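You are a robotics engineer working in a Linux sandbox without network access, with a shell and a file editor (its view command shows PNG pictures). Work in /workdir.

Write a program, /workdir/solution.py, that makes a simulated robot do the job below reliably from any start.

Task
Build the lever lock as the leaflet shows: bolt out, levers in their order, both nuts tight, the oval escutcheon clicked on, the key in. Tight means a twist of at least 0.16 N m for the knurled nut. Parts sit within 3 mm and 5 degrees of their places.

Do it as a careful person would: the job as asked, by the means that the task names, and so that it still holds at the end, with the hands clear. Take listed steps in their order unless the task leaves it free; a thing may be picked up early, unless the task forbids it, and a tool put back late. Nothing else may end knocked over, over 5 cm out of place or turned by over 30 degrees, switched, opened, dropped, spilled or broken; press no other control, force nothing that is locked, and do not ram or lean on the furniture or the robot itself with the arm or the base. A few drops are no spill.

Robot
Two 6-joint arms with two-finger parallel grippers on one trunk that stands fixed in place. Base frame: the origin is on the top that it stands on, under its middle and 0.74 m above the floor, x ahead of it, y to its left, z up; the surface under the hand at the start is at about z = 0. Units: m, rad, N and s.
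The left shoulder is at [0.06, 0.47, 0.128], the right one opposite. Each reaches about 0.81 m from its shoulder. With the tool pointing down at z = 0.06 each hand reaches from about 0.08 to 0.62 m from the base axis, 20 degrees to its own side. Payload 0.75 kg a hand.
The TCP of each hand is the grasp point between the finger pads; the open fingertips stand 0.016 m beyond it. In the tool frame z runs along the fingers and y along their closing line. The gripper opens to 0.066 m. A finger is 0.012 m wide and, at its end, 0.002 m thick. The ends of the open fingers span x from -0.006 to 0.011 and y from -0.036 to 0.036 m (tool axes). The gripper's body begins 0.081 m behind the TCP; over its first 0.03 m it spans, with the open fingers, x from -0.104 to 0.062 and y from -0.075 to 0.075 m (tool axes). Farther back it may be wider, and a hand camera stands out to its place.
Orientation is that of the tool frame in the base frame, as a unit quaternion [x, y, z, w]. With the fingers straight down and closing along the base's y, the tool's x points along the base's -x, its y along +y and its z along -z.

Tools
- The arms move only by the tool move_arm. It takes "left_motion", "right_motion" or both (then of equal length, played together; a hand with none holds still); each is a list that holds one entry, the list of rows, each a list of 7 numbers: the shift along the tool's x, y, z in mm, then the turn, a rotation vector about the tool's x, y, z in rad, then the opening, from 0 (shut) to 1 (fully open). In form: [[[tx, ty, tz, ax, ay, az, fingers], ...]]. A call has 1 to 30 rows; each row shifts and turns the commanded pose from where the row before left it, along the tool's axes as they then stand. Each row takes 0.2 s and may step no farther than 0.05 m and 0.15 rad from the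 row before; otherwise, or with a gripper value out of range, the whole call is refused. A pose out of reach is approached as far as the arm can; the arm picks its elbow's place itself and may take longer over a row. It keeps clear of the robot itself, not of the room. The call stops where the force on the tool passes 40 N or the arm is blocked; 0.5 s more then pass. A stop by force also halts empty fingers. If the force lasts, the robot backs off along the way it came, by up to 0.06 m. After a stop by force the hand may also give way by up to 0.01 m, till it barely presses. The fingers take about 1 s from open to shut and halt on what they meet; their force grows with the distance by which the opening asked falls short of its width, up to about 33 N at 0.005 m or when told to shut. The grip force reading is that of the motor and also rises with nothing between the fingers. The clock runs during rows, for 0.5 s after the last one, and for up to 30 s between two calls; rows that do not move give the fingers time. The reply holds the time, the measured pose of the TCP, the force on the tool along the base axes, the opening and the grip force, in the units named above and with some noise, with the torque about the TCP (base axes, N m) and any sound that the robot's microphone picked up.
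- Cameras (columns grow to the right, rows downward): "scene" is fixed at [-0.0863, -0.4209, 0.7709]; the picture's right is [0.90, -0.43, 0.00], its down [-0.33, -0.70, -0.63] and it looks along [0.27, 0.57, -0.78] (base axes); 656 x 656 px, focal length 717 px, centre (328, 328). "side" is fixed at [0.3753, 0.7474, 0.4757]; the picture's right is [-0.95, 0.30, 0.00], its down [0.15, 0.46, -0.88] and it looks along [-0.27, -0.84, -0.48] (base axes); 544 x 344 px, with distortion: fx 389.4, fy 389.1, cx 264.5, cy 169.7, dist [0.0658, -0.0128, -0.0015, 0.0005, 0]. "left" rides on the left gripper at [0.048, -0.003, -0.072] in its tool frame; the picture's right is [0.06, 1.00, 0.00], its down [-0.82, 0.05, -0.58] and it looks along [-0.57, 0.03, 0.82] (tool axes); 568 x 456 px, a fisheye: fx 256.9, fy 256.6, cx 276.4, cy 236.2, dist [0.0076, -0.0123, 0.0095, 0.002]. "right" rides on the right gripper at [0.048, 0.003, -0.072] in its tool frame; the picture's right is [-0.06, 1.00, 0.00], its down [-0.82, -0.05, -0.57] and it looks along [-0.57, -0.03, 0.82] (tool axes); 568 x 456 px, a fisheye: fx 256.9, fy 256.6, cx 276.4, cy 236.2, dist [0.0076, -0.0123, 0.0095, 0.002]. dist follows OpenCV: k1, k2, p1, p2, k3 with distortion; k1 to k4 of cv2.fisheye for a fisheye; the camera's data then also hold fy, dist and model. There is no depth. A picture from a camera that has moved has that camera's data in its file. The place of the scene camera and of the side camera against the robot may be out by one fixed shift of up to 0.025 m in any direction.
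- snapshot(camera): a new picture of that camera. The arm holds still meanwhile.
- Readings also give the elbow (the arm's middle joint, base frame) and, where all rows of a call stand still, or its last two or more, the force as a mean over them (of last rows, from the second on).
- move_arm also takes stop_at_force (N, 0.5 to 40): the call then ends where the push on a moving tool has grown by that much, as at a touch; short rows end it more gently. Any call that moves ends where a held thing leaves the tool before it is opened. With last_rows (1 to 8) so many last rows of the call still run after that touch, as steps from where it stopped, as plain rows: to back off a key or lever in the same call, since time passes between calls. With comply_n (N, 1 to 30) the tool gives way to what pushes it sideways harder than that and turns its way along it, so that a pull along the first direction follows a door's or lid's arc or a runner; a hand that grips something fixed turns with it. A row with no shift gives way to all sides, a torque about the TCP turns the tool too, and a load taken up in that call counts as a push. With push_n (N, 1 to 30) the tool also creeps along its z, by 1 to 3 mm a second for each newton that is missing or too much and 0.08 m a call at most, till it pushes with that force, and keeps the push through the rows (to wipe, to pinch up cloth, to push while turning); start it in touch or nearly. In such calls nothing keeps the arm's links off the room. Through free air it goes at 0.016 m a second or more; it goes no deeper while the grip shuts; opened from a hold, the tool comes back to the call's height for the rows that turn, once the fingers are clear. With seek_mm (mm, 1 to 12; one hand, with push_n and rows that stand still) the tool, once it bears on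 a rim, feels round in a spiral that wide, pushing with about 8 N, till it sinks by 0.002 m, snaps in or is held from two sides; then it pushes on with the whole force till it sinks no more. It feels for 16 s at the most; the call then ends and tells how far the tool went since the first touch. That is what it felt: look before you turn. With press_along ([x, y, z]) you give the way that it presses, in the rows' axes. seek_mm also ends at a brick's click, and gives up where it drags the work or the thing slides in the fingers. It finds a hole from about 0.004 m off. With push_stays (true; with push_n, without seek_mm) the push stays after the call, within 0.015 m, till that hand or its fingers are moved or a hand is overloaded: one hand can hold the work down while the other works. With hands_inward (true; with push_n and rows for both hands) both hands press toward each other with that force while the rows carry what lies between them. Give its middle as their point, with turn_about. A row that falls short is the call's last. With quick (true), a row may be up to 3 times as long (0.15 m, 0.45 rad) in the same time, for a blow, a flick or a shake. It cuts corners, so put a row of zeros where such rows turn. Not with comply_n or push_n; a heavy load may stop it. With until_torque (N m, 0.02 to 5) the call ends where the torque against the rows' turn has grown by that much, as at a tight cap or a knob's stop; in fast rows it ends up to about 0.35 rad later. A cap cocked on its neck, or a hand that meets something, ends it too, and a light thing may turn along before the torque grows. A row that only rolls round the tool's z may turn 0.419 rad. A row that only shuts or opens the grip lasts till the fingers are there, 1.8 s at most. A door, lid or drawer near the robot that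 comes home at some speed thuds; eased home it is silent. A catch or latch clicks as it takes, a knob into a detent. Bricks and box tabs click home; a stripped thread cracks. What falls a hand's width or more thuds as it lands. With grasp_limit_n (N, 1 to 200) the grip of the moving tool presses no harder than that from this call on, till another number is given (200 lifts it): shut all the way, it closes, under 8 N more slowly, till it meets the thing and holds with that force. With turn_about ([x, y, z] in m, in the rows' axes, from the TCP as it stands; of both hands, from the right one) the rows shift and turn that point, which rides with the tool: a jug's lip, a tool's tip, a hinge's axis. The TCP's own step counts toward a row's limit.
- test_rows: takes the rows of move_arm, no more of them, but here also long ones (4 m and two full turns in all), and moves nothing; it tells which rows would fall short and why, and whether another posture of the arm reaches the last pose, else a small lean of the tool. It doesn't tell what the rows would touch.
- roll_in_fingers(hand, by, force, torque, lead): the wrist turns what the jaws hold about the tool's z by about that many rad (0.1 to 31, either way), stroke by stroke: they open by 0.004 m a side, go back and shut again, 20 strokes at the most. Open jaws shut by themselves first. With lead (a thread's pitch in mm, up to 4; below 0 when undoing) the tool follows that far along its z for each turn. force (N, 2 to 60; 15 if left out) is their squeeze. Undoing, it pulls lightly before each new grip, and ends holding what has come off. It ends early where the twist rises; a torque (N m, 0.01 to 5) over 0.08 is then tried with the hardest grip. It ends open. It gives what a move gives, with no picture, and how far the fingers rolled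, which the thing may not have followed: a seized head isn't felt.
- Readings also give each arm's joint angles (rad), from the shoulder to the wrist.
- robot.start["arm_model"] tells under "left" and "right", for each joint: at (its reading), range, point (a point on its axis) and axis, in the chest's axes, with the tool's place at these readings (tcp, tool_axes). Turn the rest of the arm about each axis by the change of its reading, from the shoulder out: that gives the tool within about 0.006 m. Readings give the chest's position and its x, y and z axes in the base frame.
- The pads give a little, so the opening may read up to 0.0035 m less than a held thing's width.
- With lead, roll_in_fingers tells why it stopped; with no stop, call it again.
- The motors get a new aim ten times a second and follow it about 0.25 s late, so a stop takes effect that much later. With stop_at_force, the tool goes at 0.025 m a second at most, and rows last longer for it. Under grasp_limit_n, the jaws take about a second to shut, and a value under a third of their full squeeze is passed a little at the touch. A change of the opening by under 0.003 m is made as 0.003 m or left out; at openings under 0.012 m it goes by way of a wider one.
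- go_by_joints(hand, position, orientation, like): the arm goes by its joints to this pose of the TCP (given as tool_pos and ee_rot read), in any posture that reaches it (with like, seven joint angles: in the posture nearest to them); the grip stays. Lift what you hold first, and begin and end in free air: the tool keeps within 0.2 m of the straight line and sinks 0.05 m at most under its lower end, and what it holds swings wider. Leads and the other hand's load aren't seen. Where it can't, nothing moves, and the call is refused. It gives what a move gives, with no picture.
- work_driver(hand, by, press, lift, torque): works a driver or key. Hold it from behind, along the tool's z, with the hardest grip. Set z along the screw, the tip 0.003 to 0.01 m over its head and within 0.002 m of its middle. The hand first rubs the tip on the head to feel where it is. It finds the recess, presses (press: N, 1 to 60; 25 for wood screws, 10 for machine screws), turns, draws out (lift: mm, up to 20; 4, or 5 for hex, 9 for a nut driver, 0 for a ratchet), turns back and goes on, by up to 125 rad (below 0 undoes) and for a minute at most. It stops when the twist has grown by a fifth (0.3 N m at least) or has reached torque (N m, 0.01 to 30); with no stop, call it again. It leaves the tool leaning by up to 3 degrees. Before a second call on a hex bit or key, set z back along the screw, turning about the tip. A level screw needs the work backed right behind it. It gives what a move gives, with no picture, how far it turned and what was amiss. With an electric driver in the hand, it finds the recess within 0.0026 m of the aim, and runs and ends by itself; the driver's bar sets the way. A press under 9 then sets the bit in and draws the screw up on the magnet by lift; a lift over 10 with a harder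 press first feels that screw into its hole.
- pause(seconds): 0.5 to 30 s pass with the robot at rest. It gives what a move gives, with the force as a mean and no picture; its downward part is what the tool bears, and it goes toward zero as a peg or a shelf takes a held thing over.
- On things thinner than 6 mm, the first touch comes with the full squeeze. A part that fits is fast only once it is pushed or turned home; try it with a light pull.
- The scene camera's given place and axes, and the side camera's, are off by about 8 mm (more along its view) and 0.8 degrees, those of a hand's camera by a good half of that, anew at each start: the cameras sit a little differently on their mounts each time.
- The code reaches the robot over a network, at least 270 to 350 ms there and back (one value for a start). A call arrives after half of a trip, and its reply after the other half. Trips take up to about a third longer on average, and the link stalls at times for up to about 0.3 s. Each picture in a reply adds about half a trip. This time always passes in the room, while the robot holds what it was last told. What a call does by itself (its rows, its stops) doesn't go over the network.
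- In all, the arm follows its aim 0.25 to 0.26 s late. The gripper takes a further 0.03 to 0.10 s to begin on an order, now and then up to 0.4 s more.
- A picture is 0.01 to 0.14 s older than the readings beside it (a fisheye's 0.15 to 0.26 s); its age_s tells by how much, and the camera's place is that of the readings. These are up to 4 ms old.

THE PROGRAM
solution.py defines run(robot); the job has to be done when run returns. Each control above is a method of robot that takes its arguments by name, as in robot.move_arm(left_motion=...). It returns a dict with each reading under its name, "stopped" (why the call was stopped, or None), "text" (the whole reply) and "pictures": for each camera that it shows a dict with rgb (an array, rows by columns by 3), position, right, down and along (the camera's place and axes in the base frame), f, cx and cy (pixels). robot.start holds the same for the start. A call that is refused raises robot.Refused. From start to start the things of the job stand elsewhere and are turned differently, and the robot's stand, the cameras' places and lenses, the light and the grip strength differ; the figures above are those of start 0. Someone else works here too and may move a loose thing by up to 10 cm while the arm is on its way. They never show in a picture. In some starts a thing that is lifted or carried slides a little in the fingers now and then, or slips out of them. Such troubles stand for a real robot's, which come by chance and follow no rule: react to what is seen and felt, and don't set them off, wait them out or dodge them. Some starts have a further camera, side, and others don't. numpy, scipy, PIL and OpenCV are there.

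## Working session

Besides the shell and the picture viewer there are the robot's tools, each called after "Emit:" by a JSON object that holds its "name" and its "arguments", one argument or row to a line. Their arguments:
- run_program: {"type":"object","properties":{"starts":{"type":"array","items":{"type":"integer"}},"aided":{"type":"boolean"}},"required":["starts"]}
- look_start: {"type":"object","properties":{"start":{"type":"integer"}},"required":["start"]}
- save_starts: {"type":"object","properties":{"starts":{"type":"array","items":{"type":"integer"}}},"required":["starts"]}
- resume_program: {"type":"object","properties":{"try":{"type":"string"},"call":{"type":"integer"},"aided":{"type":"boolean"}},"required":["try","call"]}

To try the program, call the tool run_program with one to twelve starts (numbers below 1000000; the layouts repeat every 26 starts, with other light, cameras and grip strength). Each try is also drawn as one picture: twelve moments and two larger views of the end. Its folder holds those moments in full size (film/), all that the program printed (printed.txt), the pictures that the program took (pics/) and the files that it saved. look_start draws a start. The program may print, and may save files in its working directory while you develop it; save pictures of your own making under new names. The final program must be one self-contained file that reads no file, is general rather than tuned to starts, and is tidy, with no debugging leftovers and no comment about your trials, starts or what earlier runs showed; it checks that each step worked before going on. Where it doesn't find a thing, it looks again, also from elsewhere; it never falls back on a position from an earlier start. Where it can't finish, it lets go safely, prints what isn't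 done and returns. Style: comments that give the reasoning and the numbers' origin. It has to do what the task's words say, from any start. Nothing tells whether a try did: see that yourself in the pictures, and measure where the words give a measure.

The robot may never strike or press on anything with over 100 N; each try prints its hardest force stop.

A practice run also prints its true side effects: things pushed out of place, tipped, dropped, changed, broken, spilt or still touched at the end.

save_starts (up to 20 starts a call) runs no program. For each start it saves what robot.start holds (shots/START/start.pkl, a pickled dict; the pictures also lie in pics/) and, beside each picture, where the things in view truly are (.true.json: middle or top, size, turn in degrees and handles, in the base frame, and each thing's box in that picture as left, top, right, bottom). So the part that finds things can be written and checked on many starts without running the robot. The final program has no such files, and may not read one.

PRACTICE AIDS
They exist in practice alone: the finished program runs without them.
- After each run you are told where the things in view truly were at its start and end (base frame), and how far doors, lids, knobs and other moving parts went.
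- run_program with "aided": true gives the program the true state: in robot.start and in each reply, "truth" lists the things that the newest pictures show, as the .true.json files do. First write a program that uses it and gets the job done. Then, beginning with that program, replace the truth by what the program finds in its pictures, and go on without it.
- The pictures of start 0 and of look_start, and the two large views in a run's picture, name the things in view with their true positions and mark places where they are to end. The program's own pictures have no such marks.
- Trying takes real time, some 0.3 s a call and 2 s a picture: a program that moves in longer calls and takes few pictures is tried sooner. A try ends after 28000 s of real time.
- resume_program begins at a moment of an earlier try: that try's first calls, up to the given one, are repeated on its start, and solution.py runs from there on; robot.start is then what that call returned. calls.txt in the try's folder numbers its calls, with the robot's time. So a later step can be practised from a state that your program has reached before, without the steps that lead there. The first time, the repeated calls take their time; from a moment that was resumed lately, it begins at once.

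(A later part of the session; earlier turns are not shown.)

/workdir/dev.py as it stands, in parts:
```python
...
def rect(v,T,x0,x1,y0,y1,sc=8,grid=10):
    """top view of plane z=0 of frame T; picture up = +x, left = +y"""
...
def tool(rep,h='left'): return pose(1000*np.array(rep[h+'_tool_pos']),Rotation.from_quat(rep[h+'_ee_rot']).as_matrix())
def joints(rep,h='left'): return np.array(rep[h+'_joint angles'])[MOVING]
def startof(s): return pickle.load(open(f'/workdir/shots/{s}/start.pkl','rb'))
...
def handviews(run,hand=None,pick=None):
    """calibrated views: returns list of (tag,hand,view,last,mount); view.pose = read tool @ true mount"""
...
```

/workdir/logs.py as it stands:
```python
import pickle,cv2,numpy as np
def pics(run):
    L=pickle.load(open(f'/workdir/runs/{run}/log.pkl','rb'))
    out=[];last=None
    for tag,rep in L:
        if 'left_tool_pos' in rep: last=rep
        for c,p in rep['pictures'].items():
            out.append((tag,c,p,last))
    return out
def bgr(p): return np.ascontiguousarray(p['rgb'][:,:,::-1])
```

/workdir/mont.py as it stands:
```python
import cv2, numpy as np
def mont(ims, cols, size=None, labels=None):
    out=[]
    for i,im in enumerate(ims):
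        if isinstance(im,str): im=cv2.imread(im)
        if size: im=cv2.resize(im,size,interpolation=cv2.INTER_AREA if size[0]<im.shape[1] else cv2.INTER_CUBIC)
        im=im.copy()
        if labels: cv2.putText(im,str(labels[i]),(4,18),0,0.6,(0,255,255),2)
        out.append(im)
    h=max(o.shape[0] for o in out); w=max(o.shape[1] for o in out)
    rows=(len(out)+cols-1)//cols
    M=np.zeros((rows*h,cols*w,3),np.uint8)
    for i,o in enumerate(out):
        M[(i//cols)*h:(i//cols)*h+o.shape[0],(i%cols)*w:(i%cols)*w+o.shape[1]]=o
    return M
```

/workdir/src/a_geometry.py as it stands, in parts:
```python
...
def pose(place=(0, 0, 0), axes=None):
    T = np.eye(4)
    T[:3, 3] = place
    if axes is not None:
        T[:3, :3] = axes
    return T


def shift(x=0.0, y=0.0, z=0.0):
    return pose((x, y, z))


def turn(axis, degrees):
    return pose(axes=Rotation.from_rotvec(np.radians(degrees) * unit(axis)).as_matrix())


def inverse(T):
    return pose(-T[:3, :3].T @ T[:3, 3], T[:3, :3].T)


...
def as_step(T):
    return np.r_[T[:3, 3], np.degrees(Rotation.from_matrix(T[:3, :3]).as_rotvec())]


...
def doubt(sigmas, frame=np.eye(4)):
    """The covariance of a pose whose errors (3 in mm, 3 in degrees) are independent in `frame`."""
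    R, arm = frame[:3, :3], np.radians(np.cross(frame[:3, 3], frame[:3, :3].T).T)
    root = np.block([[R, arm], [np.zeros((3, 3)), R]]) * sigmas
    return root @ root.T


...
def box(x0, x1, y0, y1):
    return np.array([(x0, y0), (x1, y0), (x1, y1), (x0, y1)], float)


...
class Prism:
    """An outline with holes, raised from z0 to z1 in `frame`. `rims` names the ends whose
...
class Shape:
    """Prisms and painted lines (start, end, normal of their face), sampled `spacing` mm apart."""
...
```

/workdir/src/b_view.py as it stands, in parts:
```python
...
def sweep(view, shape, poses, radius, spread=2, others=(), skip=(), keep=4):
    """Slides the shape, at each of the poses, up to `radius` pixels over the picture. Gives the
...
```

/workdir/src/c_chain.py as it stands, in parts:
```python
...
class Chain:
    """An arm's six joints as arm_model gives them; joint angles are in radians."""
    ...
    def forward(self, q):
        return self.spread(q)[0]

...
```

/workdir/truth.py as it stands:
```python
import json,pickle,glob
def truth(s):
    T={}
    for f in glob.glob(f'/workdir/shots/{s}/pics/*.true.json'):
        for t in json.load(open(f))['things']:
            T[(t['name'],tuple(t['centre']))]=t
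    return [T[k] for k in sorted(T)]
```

View /workdir/start0/pics/000_scene.png

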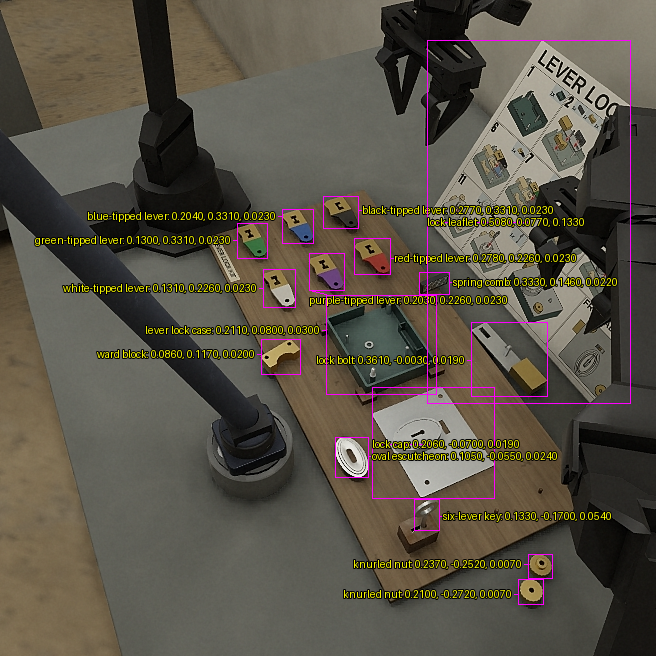

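```bash
cd /workdir && cat > t.py <<'E'
from truth import truth
import numpy as np
for s in range(26):
    T=truth(s)
    c=[t for t in T if t['name']=='lever lock case'][0]['centre']
    out=f"{s:2d} C={c[0]*1000:.0f} "
    for n,k in (('lock bolt','B'),('spring comb','Cb'),('ward block','W'),('knurled nut','N'),('lock cap','Cap')):
        for t in T:
            if t['name']==n:
                p=np.array(t['centre'])*1000-[c[0]*1000,c[1]*1000,12]
                if k=='Cap' and abs(p[0]+5)<2 and abs(p[1]+150)<2 and t['yaw']==-90: continue
                out+=f"{k}({p[0]:.0f},{p[1]:.0f},{p[2]:.0f} y{t['yaw']:.0f} t{t['tilt']}) "
    L=[t for t in T if t['name']=='lock leaflet']
    if L: t=L[0]; out+=f" L({t['centre'][0]*1000-c[0]*1000:.0f},{t['centre'][1]*1000-c[1]*1000:.0f} y{t['yaw']:.0f})"
    print(out)
E
python3 t.py
```

```text
 0 C=211 B(150,-83,7 y99 t6) Cb(122,66,10 y-177 t0) W(-125,37,8 y-167 t1) N(-1,-352,-5 y146 t0) N(26,-332,-5 y69 t180)  L(297,-3 y-87)
 1 C=211 B(145,132,6 y92 t28) Cb(146,50,-1 y152 t98) W(-92,-38,8 y111 t0) N(117,-249,7 y53 t0) N(171,-229,-5 y12 t0) 
 2 C=261 B(94,-133,13 y-90 t0) Cb(153,-167,-8 y25 t90) W(-91,-59,8 y102 t0) N(22,-308,0 y159 t90) N(102,-264,7 y-123 t0) 
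 3 C=261 B(121,-125,13 y104 t0) Cb(141,-35,5 y173 t24) W(-113,27,8 y153 t0) N(-12,-343,-5 y103 t180) N(81,-287,7 y50 t0) 
 4 C=261 B(145,-144,6 y-89 t31) Cb(142,215,-2 y-94 t0) W(-155,195,3 y-144 t18) N(13,-333,-5 y25 t180) N(160,-266,-5 y-28 t180) Cap(-3,-143,7 y88 t0) 
 5 C=261 B(134,-93,12 y131 t14) Cb(151,169,-8 y45 t90) W(-91,-208,8 y-85 t0) N(43,-320,-1 y180 t90) N(155,-258,-5 y162 t0) 
 6 C=211 B(140,-96,11 y-127 t13) Cb(118,214,10 y86 t0) W(-98,17,8 y100 t0) N(-8,-318,-1 y178 t90) N(20,-357,-5 y-114 t0)  L(317,26 y-88)
 7 C=261 B(102,-189,13 y76 t0) Cb(170,-51,-2 y34 t0) W(-156,66,3 y41 t19) N(-20,-280,7 y75 t0) N(48,-313,-5 y-149 t0) 
 8 C=261 B(129,-124,13 y21 t0) Cb(169,-9,-2 y-62 t0) W(-35,-298,8 y166 t2) N(22,-273,7 y64 t0) N(178,-251,-5 y-13 t0) 
 9 C=261 B(94,-132,13 y-90 t0) Cb(118,96,10 y-37 t0) W(-134,165,8 y89 t0) N(-14,-274,7 y-118 t0) N(155,-247,-5 y-161 t0)  L(278,52 y-83)
10 C=211 B(154,-66,8 y-110 t7) Cb(145,-170,-1 y45 t102) W(-125,-252,8 y91 t0) N(17,-325,-5 y41 t180) N(29,-352,-5 y118 t0) 
11 C=211 B(94,-133,13 y-90 t0) Cb(171,-2,-2 y44 t0) W(-98,26,8 y74 t0) N(-10,-264,7 y-3 t0) N(105,-242,7 y-146 t0)  L(313,-36 y-90)
12 C=261 B(119,-174,13 y57 t0) Cb(108,47,10 y-70 t0) W(-96,-207,8 y-115 t0) N(35,-296,7 y-29 t0) N(117,-269,7 y-102 t0) 
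13 C=211 B(129,-103,13 y-73 t0) Cb(111,26,10 y156 t0) W(-152,260,4 y-42 t20) N(20,-333,-5 y-162 t0) N(122,-231,7 y60 t0)  L(294,70 y-96)
14 C=261 B(94,-132,13 y-90 t0) Cb(157,-130,-2 y175 t0) W(-147,-263,6 y113 t34) N(-28,-260,7 y176 t0) N(170,-265,-5 y-105 t0) 
15 C=261 B(128,-197,14 y-165 t13) Cb(116,100,10 y138 t0) W(-137,200,8 y-172 t2) N(-20,-310,-1 y165 t90) N(111,-272,7 y-96 t0) 
16 C=261 B(162,-119,1 y108 t0) Cb(125,120,10 y-162 t0) W(-113,-52,8 y-111 t0) N(115,-257,7 y52 t0) N(163,-252,-5 y152 t0) Cap(7,-181,7 y-2 t0) 
17 C=261 B(161,-198,1 y101 t0) Cb(167,210,-2 y10 t0) W(-114,-284,8 y-1 t0) N(-13,-350,-5 y18 t0) N(32,-241,7 y-26 t0) 
18 C=261 B(164,-194,1 y87 t0) Cb(148,121,-8 y102 t90) W(-114,-40,8 y-34 t0) N(-19,-353,-5 y52 t0) N(-18,-245,7 y-70 t0) 
19 C=261 B(146,-242,9 y-66 t14) Cb(101,18,10 y-123 t0) W(-85,-34,8 y-99 t0) N(0,-281,7 y175 t0) N(48,-294,7 y-147 t0) 
20 C=211 B(94,-133,13 y-90 t0) Cb(151,-77,-8 y-69 t90) W(-150,64,5 y-172 t22) N(-18,-278,7 y35 t0) N(-10,-348,-5 y121 t0)  L(285,-38 y-89)
21 C=261 B(169,-46,1 y85 t0) Cb(166,206,-2 y44 t0) W(-149,-196,5 y-175 t23) N(67,-347,-5 y-106 t180) N(151,-278,-1 y-98 t90) 
22 C=211 B(113,-144,13 y-98 t0) Cb(174,-120,-2 y-85 t0) W(-148,-319,2 y79 t16) N(-5,-317,-5 y25 t0) N(173,-228,-5 y-141 t0)  L(306,-26 y-89)
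23 C=211 B(145,-89,8 y99 t21) Cb(125,48,10 y97 t0) W(-142,-307,-4 y-53 t0) N(-21,-322,-5 y164 t0) N(119,-246,7 y77 t0)  L(294,2 y-93)
24 C=211 B(151,-199,8 y-104 t7) Cb(177,62,-2 y113 t0) W(-83,20,8 y-111 t0) N(-3,-243,7 y-1 t0) N(80,-239,7 y145 t0)  L(307,17 y-89)
25 C=261 B(94,-132,13 y-90 t0) Cb(150,-169,-2 y94 t0) W(-149,119,5 y58 t26) N(-20,-314,-5 y140 t0) N(51,-241,7 y-179 t0) 
```

```bash
cd /workdir && cat > t2.py <<'E'
from dev import *
ims=[]
for s in range(26):
    im=cv2.imread(f'shots/{s}/pics/'+[f for f in sorted(os.listdir(f'shots/{s}/pics')) if f.endswith('scene.png')][0])
    ims.append(im)
cv2.imwrite('v/a.png',mont(ims,7,(280,280),list(range(26))))
E
python3 t2.py; ls runs/003_start4/pics | head -30
```

```text
000_left.json
000_left.png
000_right.json
000_right.png
000_scene.json
000_scene.png
000_side.json
000_side.png
```

View /workdir/v/a.png

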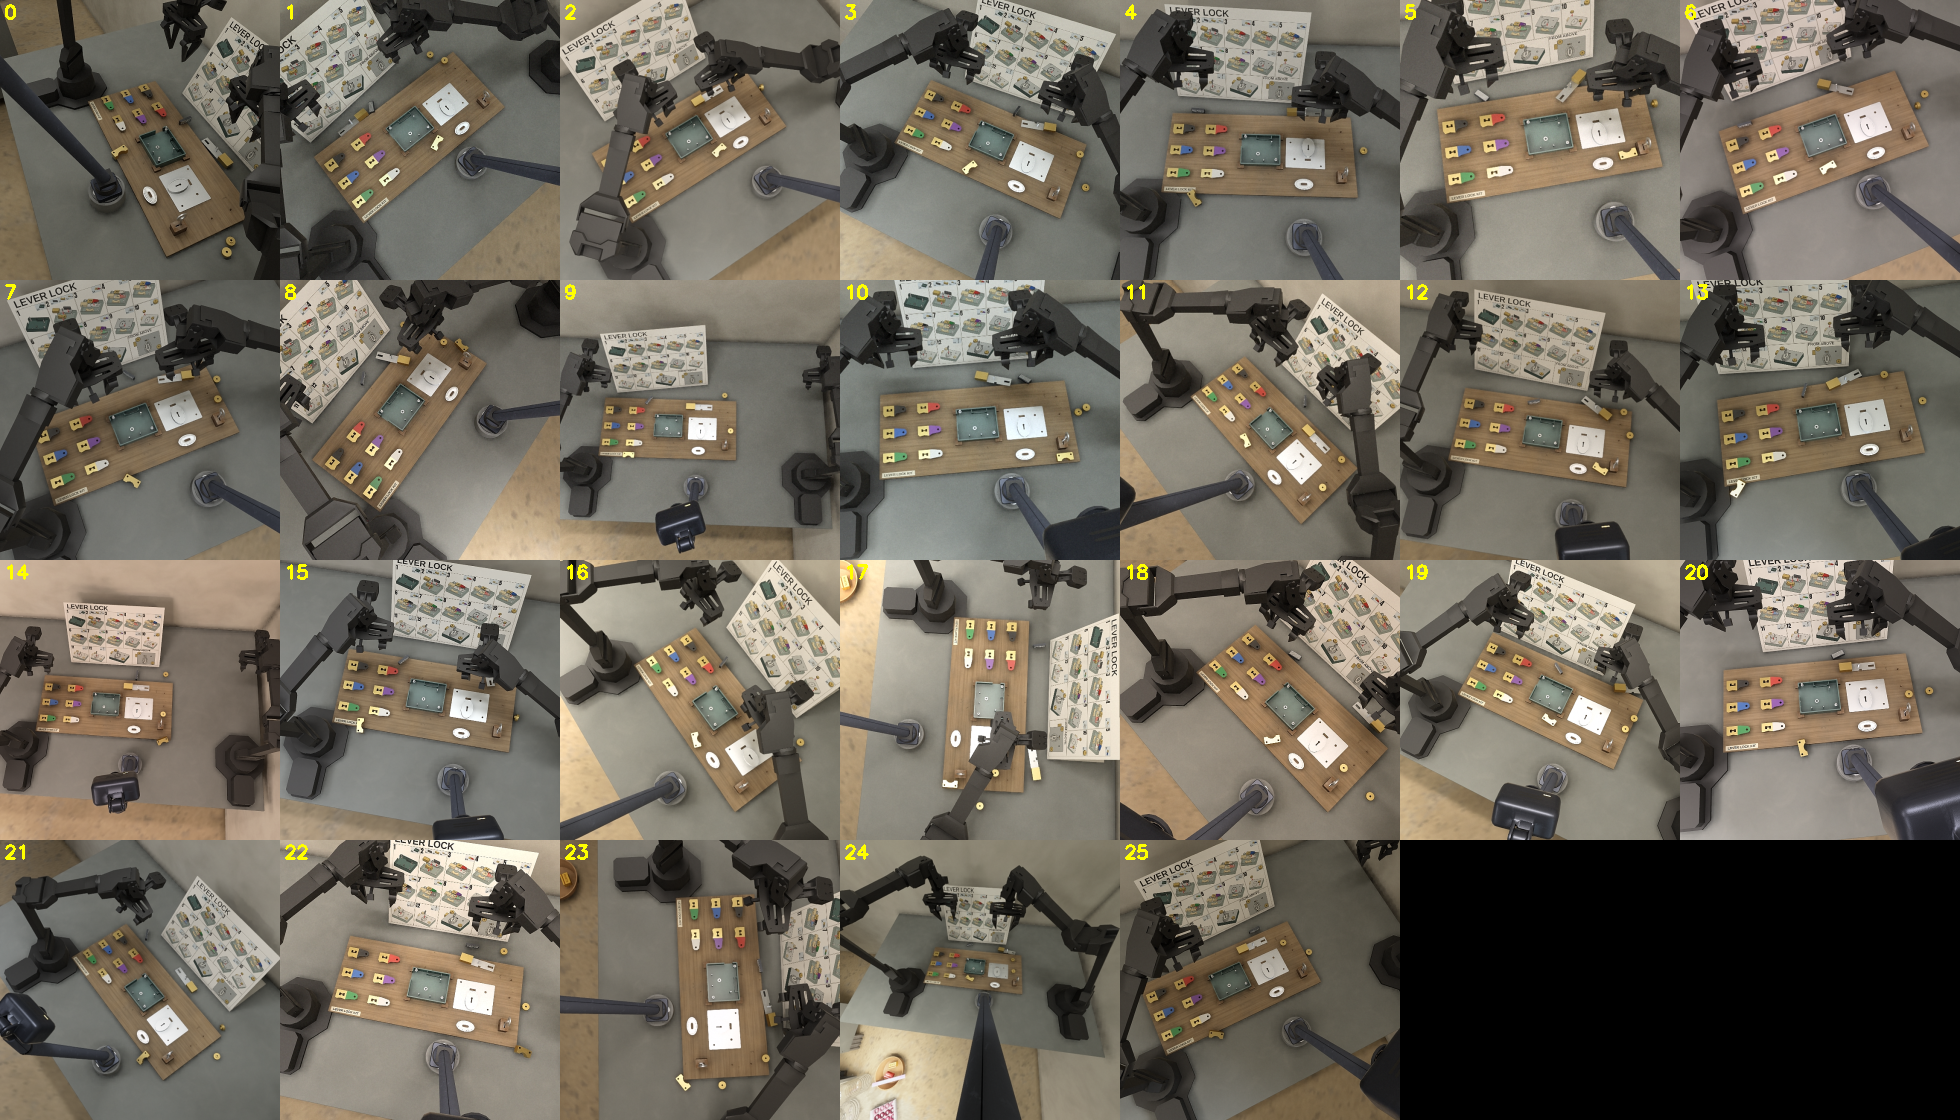

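```bash
cd /workdir && cat > t2.py <<'E'
from dev import *
def scene(s): return cv2.imread(f'shots/{s}/pics/'+[f for f in sorted(os.listdir(f'shots/{s}/pics')) if f.endswith('scene.png')][0])
ref=cv2.resize(scene(15),None,fx=3,fy=3,interpolation=cv2.INTER_CUBIC)
src=np.float32([(395-280,565-560),(531-280,572-560),(508-280,651-560),(393-280,627-560)])*656/280*3
H0=cv2.getPerspectiveTransform(src,np.float32([(0,0),(640,0),(640,460),(0,460)]))
ref=cv2.warpPerspective(ref,H0,(640,460))
sift=cv2.SIFT_create(contrastThreshold=0.01); k0,d0=sift.detectAndCompute(ref,None)
ims=[]
for s in range(26):
    im=cv2.resize(scene(s),None,fx=2.5,fy=2.5,interpolation=cv2.INTER_CUBIC)
    k,d=sift.detectAndCompute(im,None)
    m=[a for a,b in cv2.BFMatcher().knnMatch(d0,d,k=2) if a.distance<0.8*b.distance]
    H,inl=cv2.findHomography(np.float32([k[a.trainIdx].pt for a in m]),np.float32([k0[a.queryIdx].pt for a in m]),cv2.RANSAC,4,maxIters=20000)
    o=cv2.warpPerspective(im,H,(640,460))[50:320]
    g=o.mean(2,keepdims=True); o=np.clip(g+(o-g)*2,0,255).astype(np.uint8)
    ims.append(o)
cv2.imwrite('v/a.png',mont(ims,4,(480,202),list(range(26))))
E
python3 t2.py
```

```text
(no output)
```

View /workdir/v/a.png

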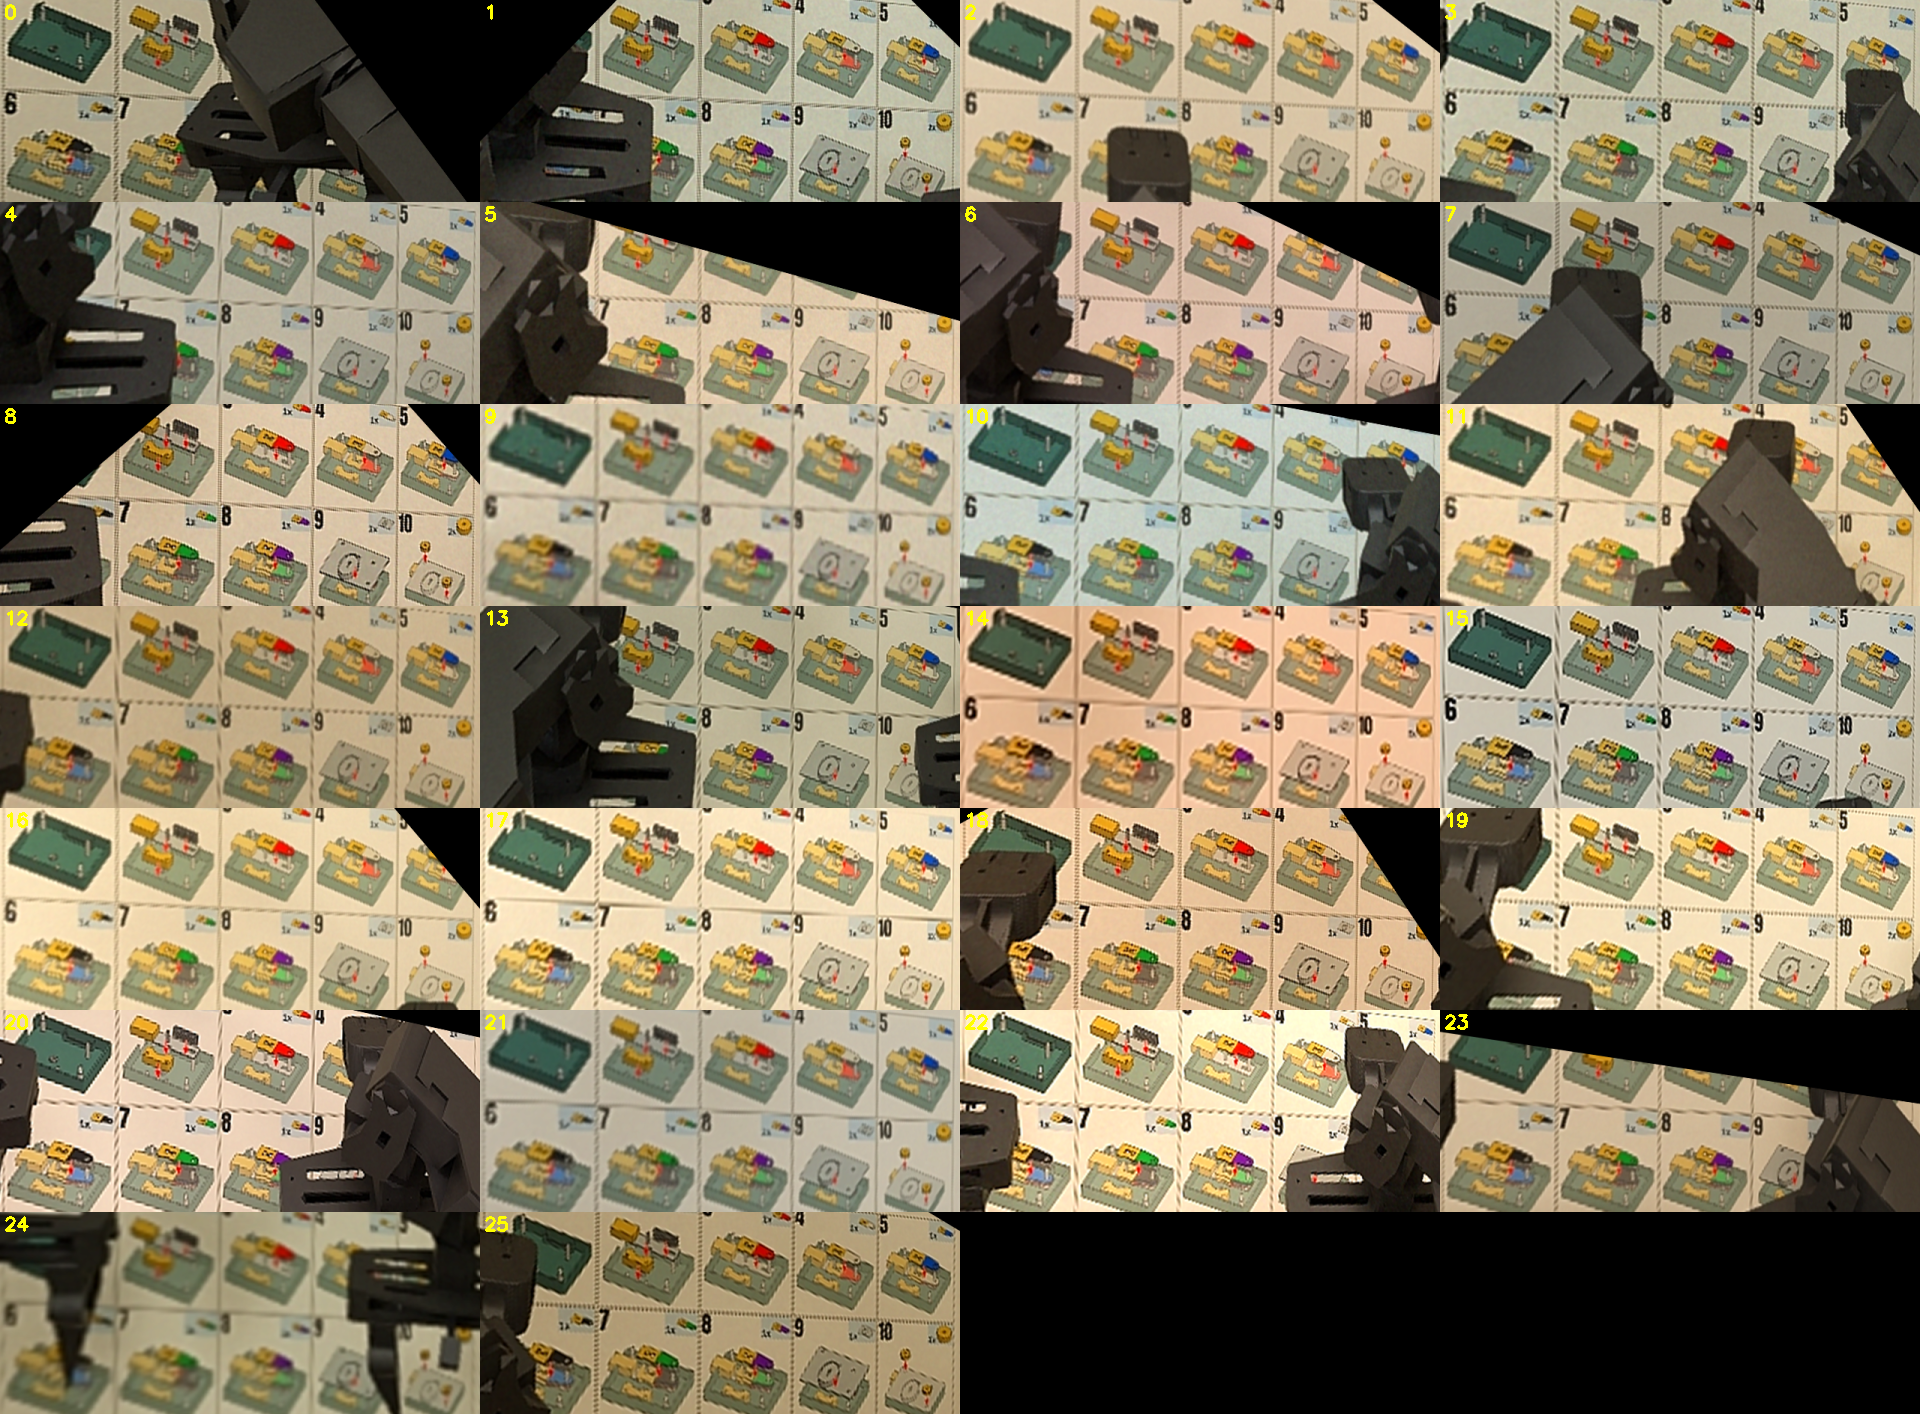

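```bash
cd /workdir && cat > t.py <<'E'
from dev import *
P=pics('005_start2')
print([(i,p[0]) for i,p in enumerate(P)])
ims=[cv2.rotate(bgr(P[i][2]),cv2.ROTATE_180) for i in (0,7,10,13,17,19,22,25,27,28,30,31)]
cv2.imwrite('v/a.png',mont(ims,4,(480,385)))
L=pickle.load(open('runs/005_start2/log.pkl','rb'))
r=[r for t,r in L if 'left_tool_pos' in r][3]
print({k:v for k,v in r.items() if k not in('pictures',)})
print({k:v for k,v in P[0][2].items() if k!='rgb'})
E
python3 t.py
```

```text
[(0, 'case'), (1, 'case'), (2, 'case'), (3, 'case'), (4, 'case'), (5, 'case'), (6, 'case'), (7, 'case'), (8, 'case'), (9, 'case'), (10, 'red'), (11, 'purple'), (12, 'white'), (13, 'green'), (14, 'blue'), (15, 'black'), (16, 'blackside'), (17, 'ward'), (18, 'ward'), (19, 'esc'), (20, 'esc'), (21, 'cap'), (22, 'cap'), (23, 'cap'), (24, 'bolt'), (25, 'bolt'), (26, 'bolt'), (27, 'comb'), (28, 'comb'), (29, 'nut'), (30, 'nut'), (31, 'nut'), (32, 'nut'), (33, 'key'), (34, 'key')]
{'stopped': None, 'text': "time_s: 7.3\nleft_tool_pos: [0.2827, 0.1286, 0.0917]\nleft_ee_rot: [0.0, 1.0, 0.0, 0.0]\nleft_wrist_force: [0.9, -1.1, 0.8]\nleft_torque: [0.05, -0.01, 0.03]\nleft_opening: 0.0661\nleft_finger_force: 0.1\nleft_joint angles: [0.993, 0.243, 0.0, 1.716, 0.0, 1.183, 0.993]\nleft_elbow: [0.131, 0.3611, 0.405]\nright_tool_pos: [0.2712, -0.3012, 0.1984]\nright_ee_rot: [0.001, 1.0, 0.005, -0.003]\nright_wrist_force: [0.3, 0.9, 1.1]\nright_torque: [-0.02, 0.0, -0.02]\nright_opening: 0.0661\nright_finger_force: 0.0\nright_joint angles: [0.665, -0.286, 0.0, 1.972, 0.012, 1.456, 0.665]\nright_elbow: [0.038, -0.4872, 0.4331]\nleft joints allow a turn about the tool's z of: [4.014, -1.92]\nchest position: [0.0001, 0.0002, 0.1279]\nchest axes: [[1.0, 0.0, 0.0], [0.0, 1.0, 0.0], [0.0, 0.0, 1.0]]", 'time_s':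 7.3, 'left_tool_pos': [0.2827, 0.1286, 0.0917], 'left_ee_rot': [0.0, 1.0, 0.0, 0.0], 'left_wrist_force': [0.9, -1.1, 0.8], 'left_torque': [0.05, -0.01, 0.03], 'left_opening': 0.0661, 'left_finger_force': 0.1, 'left_joint angles': [0.993, 0.243, 0.0, 1.716, 0.0, 1.183, 0.993], 'left_elbow': [0.131, 0.3611, 0.405], 'right_tool_pos': [0.2712, -0.3012, 0.1984], 'right_ee_rot': [0.001, 1.0, 0.005, -0.003], 'right_wrist_force': [0.3, 0.9, 1.1], 'right_torque': [-0.02, 0.0, -0.02], 'right_opening': 0.0661, 'right_finger_force': 0.0, 'right_joint angles': [0.665, -0.286, 0.0, 1.972, 0.012, 1.456, 0.665], 'right_elbow': [0.038, -0.4872, 0.4331], "left joints allow a turn about the tool's z of": [4.014, -1.92], 'chest position': [0.0001, 0.0002, 0.1279], 'chest axes': [[1.0, 0.0, 0.0], [0.0, 1.0, 0.0], [0.0, 0.0, 1.0]], 'truth': [{'name': 'lock bolt', 'centre': [0.355, -0.003, 0.025], 'size': [0.117, 0.026, 0.026], 'yaw': -90.0, 'tilt': 0, 'foot_top_z': [0.012, 0.038]}, {'name': 'red-tipped lever', 'centre': [0.328, 0.276, 0.023], 'size': [0.07, 0.033, 0.002], 'yaw': -90.0, 'tilt': 0, 'foot_top_z': [0.022, 0.024]}, {'name': 'white-tipped lever', 'centre': [0.181, 0.276, 0.023], 'size': [0.07, 0.027, 0.002], 'yaw': -90.0, 'tilt': 0, 'foot_top_z': [0.022, 0.024]}, {'name': 'blue-tipped lever', 'centre': [0.254, 0.381, 0.023], 'size': [0.07, 0.03, 0.002], 'yaw': -90.0, 'tilt': 0, 'foot_top_z': [0.022, 0.024]}, {'name': 'black-tipped lever', 'centre': [0.327, 0.381, 0.023], 'size': [0.07, 0.035, 0.002], 'yaw': -90.0, 'tilt': 0, 'foot_top_z': [0.022, 0.024]}, {'name': 'green-tipped lever', 'centre': [0.18, 0.381, 0.023], 'size': [0.07, 0.028, 0.002], 'yaw': -90.0, 'tilt': 0, 'foot_top_z': [0.022, 0.024]}, {'name': 'purple-tipped lever', 'centre': [0.253, 0.276, 0.023], 'size': [0.07,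 0.032, 0.002], 'yaw': -90.0, 'tilt': 0, 'foot_top_z': [0.022, 0.024]}, {'name': 'spring comb', 'centre': [0.414, -0.037, 0.004], 'size': [0.044, 0.007, 0.019], 'yaw': 25.0, 'tilt': 90, 'foot_top_z': [0.0, 0.007]}, {'name': 'ward block', 'centre': [0.17, 0.071, 0.02], 'size': [0.048, 0.022, 0.016], 'yaw': 102.0, 'tilt': 0, 'foot_top_z': [0.012, 0.028]}, {'name': 'lock cap', 'centre': [0.256, -0.02, 0.019], 'size': [0.124, 0.1, 0.015], 'yaw': -90.0, 'tilt': 0, 'foot_top_z': [0.012, 0.027]}, {'name': 'six-lever key', 'centre': [0.183, -0.12, 0.054], 'size': [0.005, 0.028, 0.084], 'yaw': -90.0, 'tilt': 2, 'foot_top_z': [0.012, 0.097]}, {'name': 'knurled nut', 'centre': [0.363, -0.134, 0.019], 'size': [0.024, 0.024, 0.014], 'yaw': -123.0, 'tilt': 0, 'foot_top_z': [0.012, 0.026]}, {'name': 'knurled nut', 'centre': [0.283, -0.178, 0.012], 'size': [0.024, 0.024, 0.014], 'yaw': 159.0, 'tilt': 90, 'foot_top_z': [-0.005, 0.029]}, {'name': 'oval escutcheon', 'centre': [0.155, -0.005, 0.024], 'size': [0.033, 0.056, 0.003], 'yaw': 0.0, 'tilt': 0, 'foot_top_z': [0.022, 0.025]}, {'name': 'lever lock case', 'centre': [0.261, 0.13, 0.03], 'size': [0.124, 0.1, 0.036], 'yaw': -90.0, 'tilt': 0, 'foot_top_z': [0.012, 0.048]}, {'name': 'lock kit board', 'centre': [0.255, 0.13, 0.019], 'size': [0.6, 0.27, 0.038], 'yaw': -90.0, 'tilt': 0, 'foot_top_z': [0.0, 0.038]}]}
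{'position': array([0.21, 0.13, 0.22]), 'right': array([-0.06,  1.  ,  0.  ]), 'down': array([0.82, 0.05, 0.58]), 'along': array([ 0.58,  0.04, -0.82]), 'f': 256.9, 'cx': 276.4, 'cy': 236.2, 'fy': 256.6, 'dist': array([ 0.01, -0.01,  0.01,  0.  ]), 'model': 'fisheye', 'age_s': 0.203}
```

View /workdir/v/a.png

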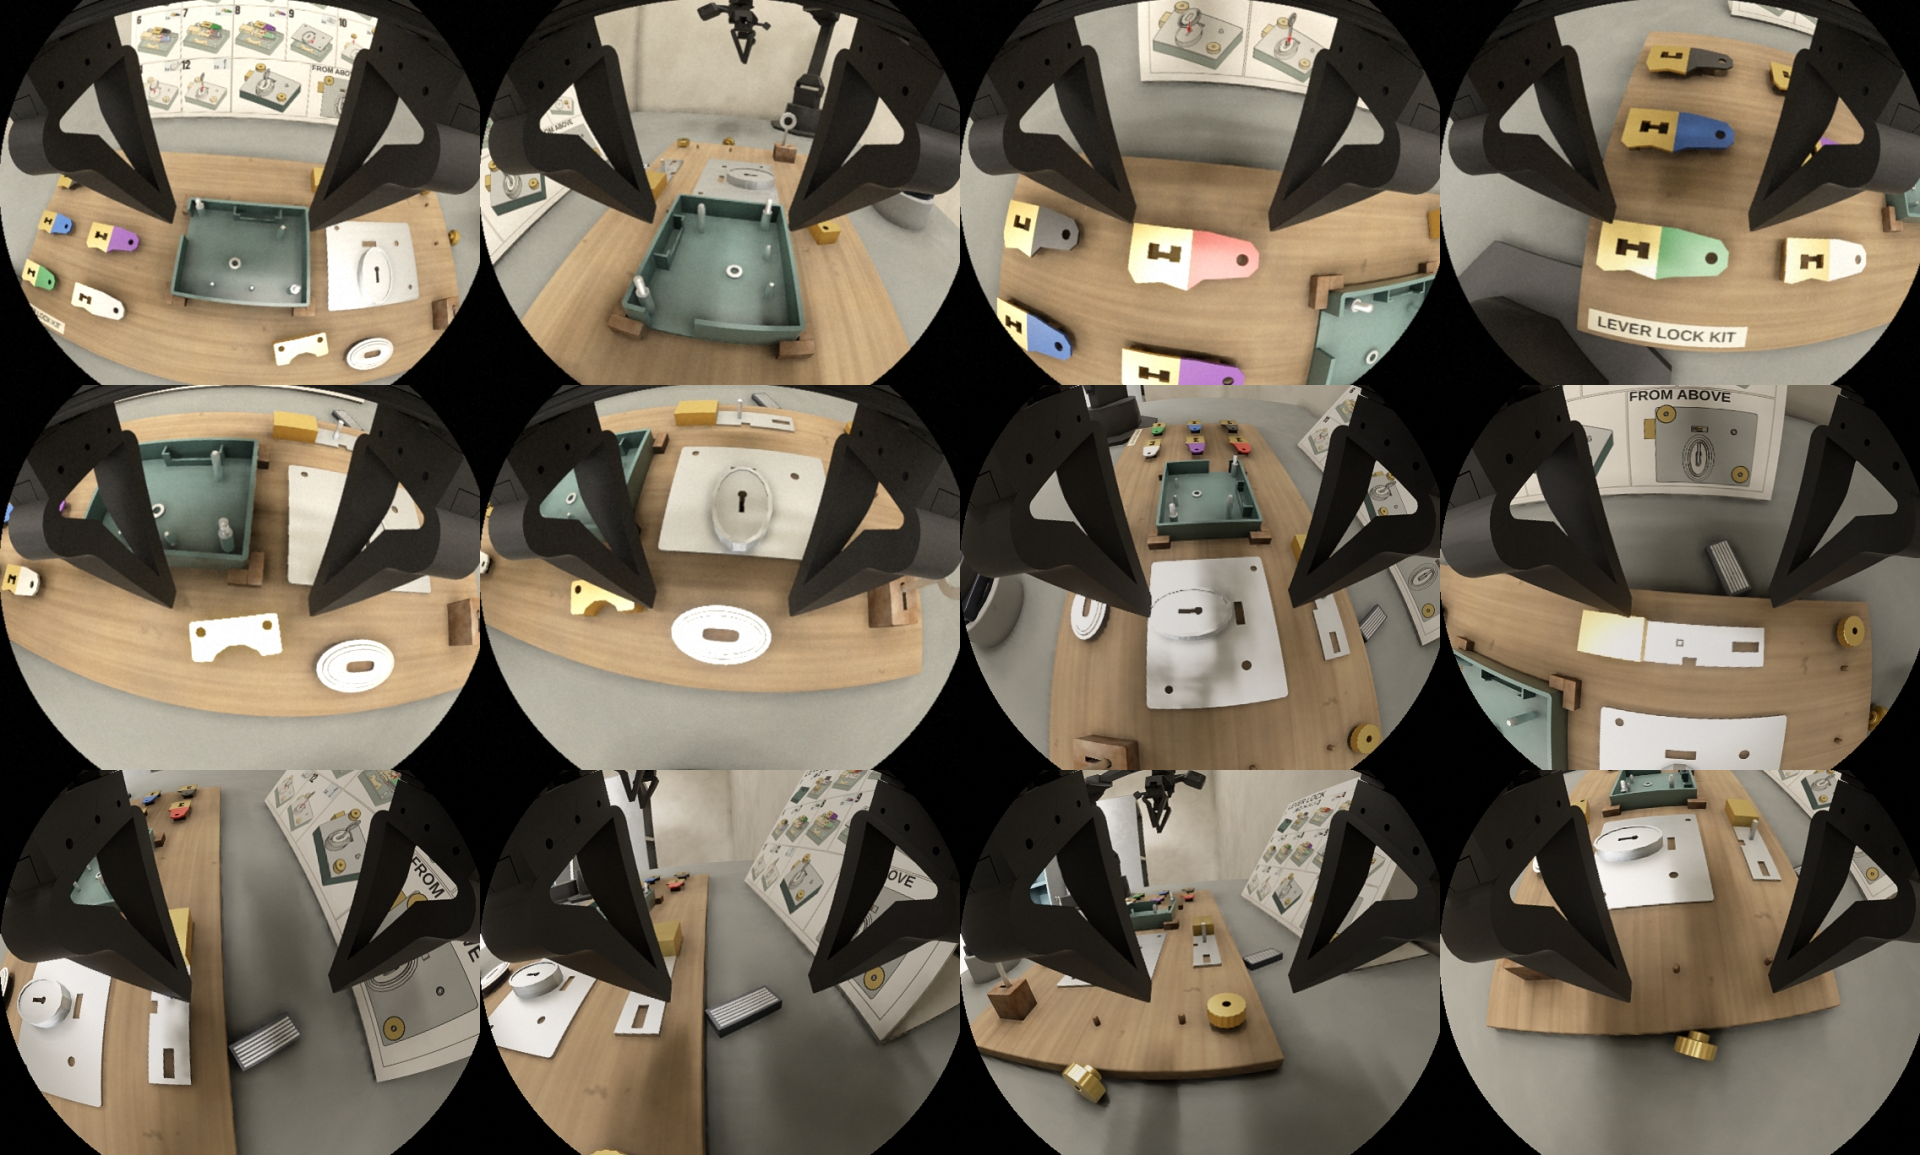

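```bash
cd /workdir && cat > t.py <<'E'
from dev import *
H=handviews('005_start2'); E=pickle.load(open('cams5b.pkl','rb')); V=[h[2] for h in H]
for v,e in zip(V,E): v.pose=e
S=Shape([Prism(box(-9.5,9.5,-22,22),0,7)],spacing=1.5)
ims=[]
for i in (27,25):
    T=shift(153,-167,-12)@turn(Z,115)
    c=sweep(V[i],S,[T@turn(Z,a) for a in (-4,0,4)],20,2); f=max([fit(S,T,[V[i]],doubt((5,5,3,2,2,10))) for s,T in c],key=lambda f:f.support); print(f.support,as_step(f.pose))
    ims.append(rect(V[i],f.pose@shift(z=7),-14,14,-26,26,12,5))
for i in (33,34,7):
    ims.append(rect(V[i],shift(-76,-250,0)@turn(Z,90)@turn(Y,-90),-5,90,-30,30,6,10))
ims.append(rect(V[16],shift(55,225,0)@turn(Y,-90),-15,30,-20,80,6,10))
ims.append(rect(V[13],shift(0,0,0),-150,-90,190,310,5,10))
ims.append(rect(V[31],shift(0,0,0),-30,140,-310,-210,3.5,10))
ims.append(rect(V[16],shift(-20,225,0)@turn(Y,-90),-15,30,-20,80,6,10))
cv2.imwrite('v/a.png',mont(ims,3))
L=pickle.load(open('runs/005_start2/log.pkl','rb')); ch=Chain(startof(2),'left')
R=np.array([as_step(inverse(ch.forward(joints(r)))@tool(r)) for t,r in L if 'left_tool_pos' in r]); print(R.mean(0),R.std(0))
print(startof(2)['arm_model']['left'])
E
python3 t.py
```

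```text
0.8910155605222696 [ 153.22 -169.23  -15.43   -0.13    1.16  114.94]
0.6467923655477985 [ 149.9  -171.06  -20.58    2.57    3.46  115.48]
[-0.   -0.23 -0.23  0.   -0.01 -0.01] [0.23 0.24 0.29 0.06 0.06 0.05]
{'at': [0.8519, -0.05131, 0.0, 1.31929, 0.0014, 1.89386, 0.84998], 'range': [[-3.05433, 3.05433], [-1.81514, 1.22173], [0.0, 0.0], [0.03491, 3.10669], [-3.05433, 3.05433], [-1.8326, 2.19911], [-3.05433, 3.05433]], 'point': [[0.06, 0.47, -0.048], [0.06, 0.47, 0.0], [0.06, 0.47, 0.0], [0.089, 0.4368, 0.3027], [0.2148, 0.2932, 0.3623], [0.2776, 0.2213, 0.3921], [0.2761, 0.2228, 0.2874]], 'axis': [[0.0, 0.0, -1.0], [0.7525, 0.6586, 0.0], [0.0, 0.0, 0.0], [0.7525, 0.6586, 0.0], [-0.6286, 0.7183, -0.2982], [0.7528, 0.6583, -0.0013], [0.0144, -0.0144, 0.9998]], 'slides': [False, False, False, False, False, False, False], 'tcp': [0.2748, 0.2242, 0.1924], 'tool_axes': [[-0.9999, 0.0015, 0.0136], [0.0017, 0.9999, 0.0144], [-0.0136, 0.0144, -0.9998]]}
```

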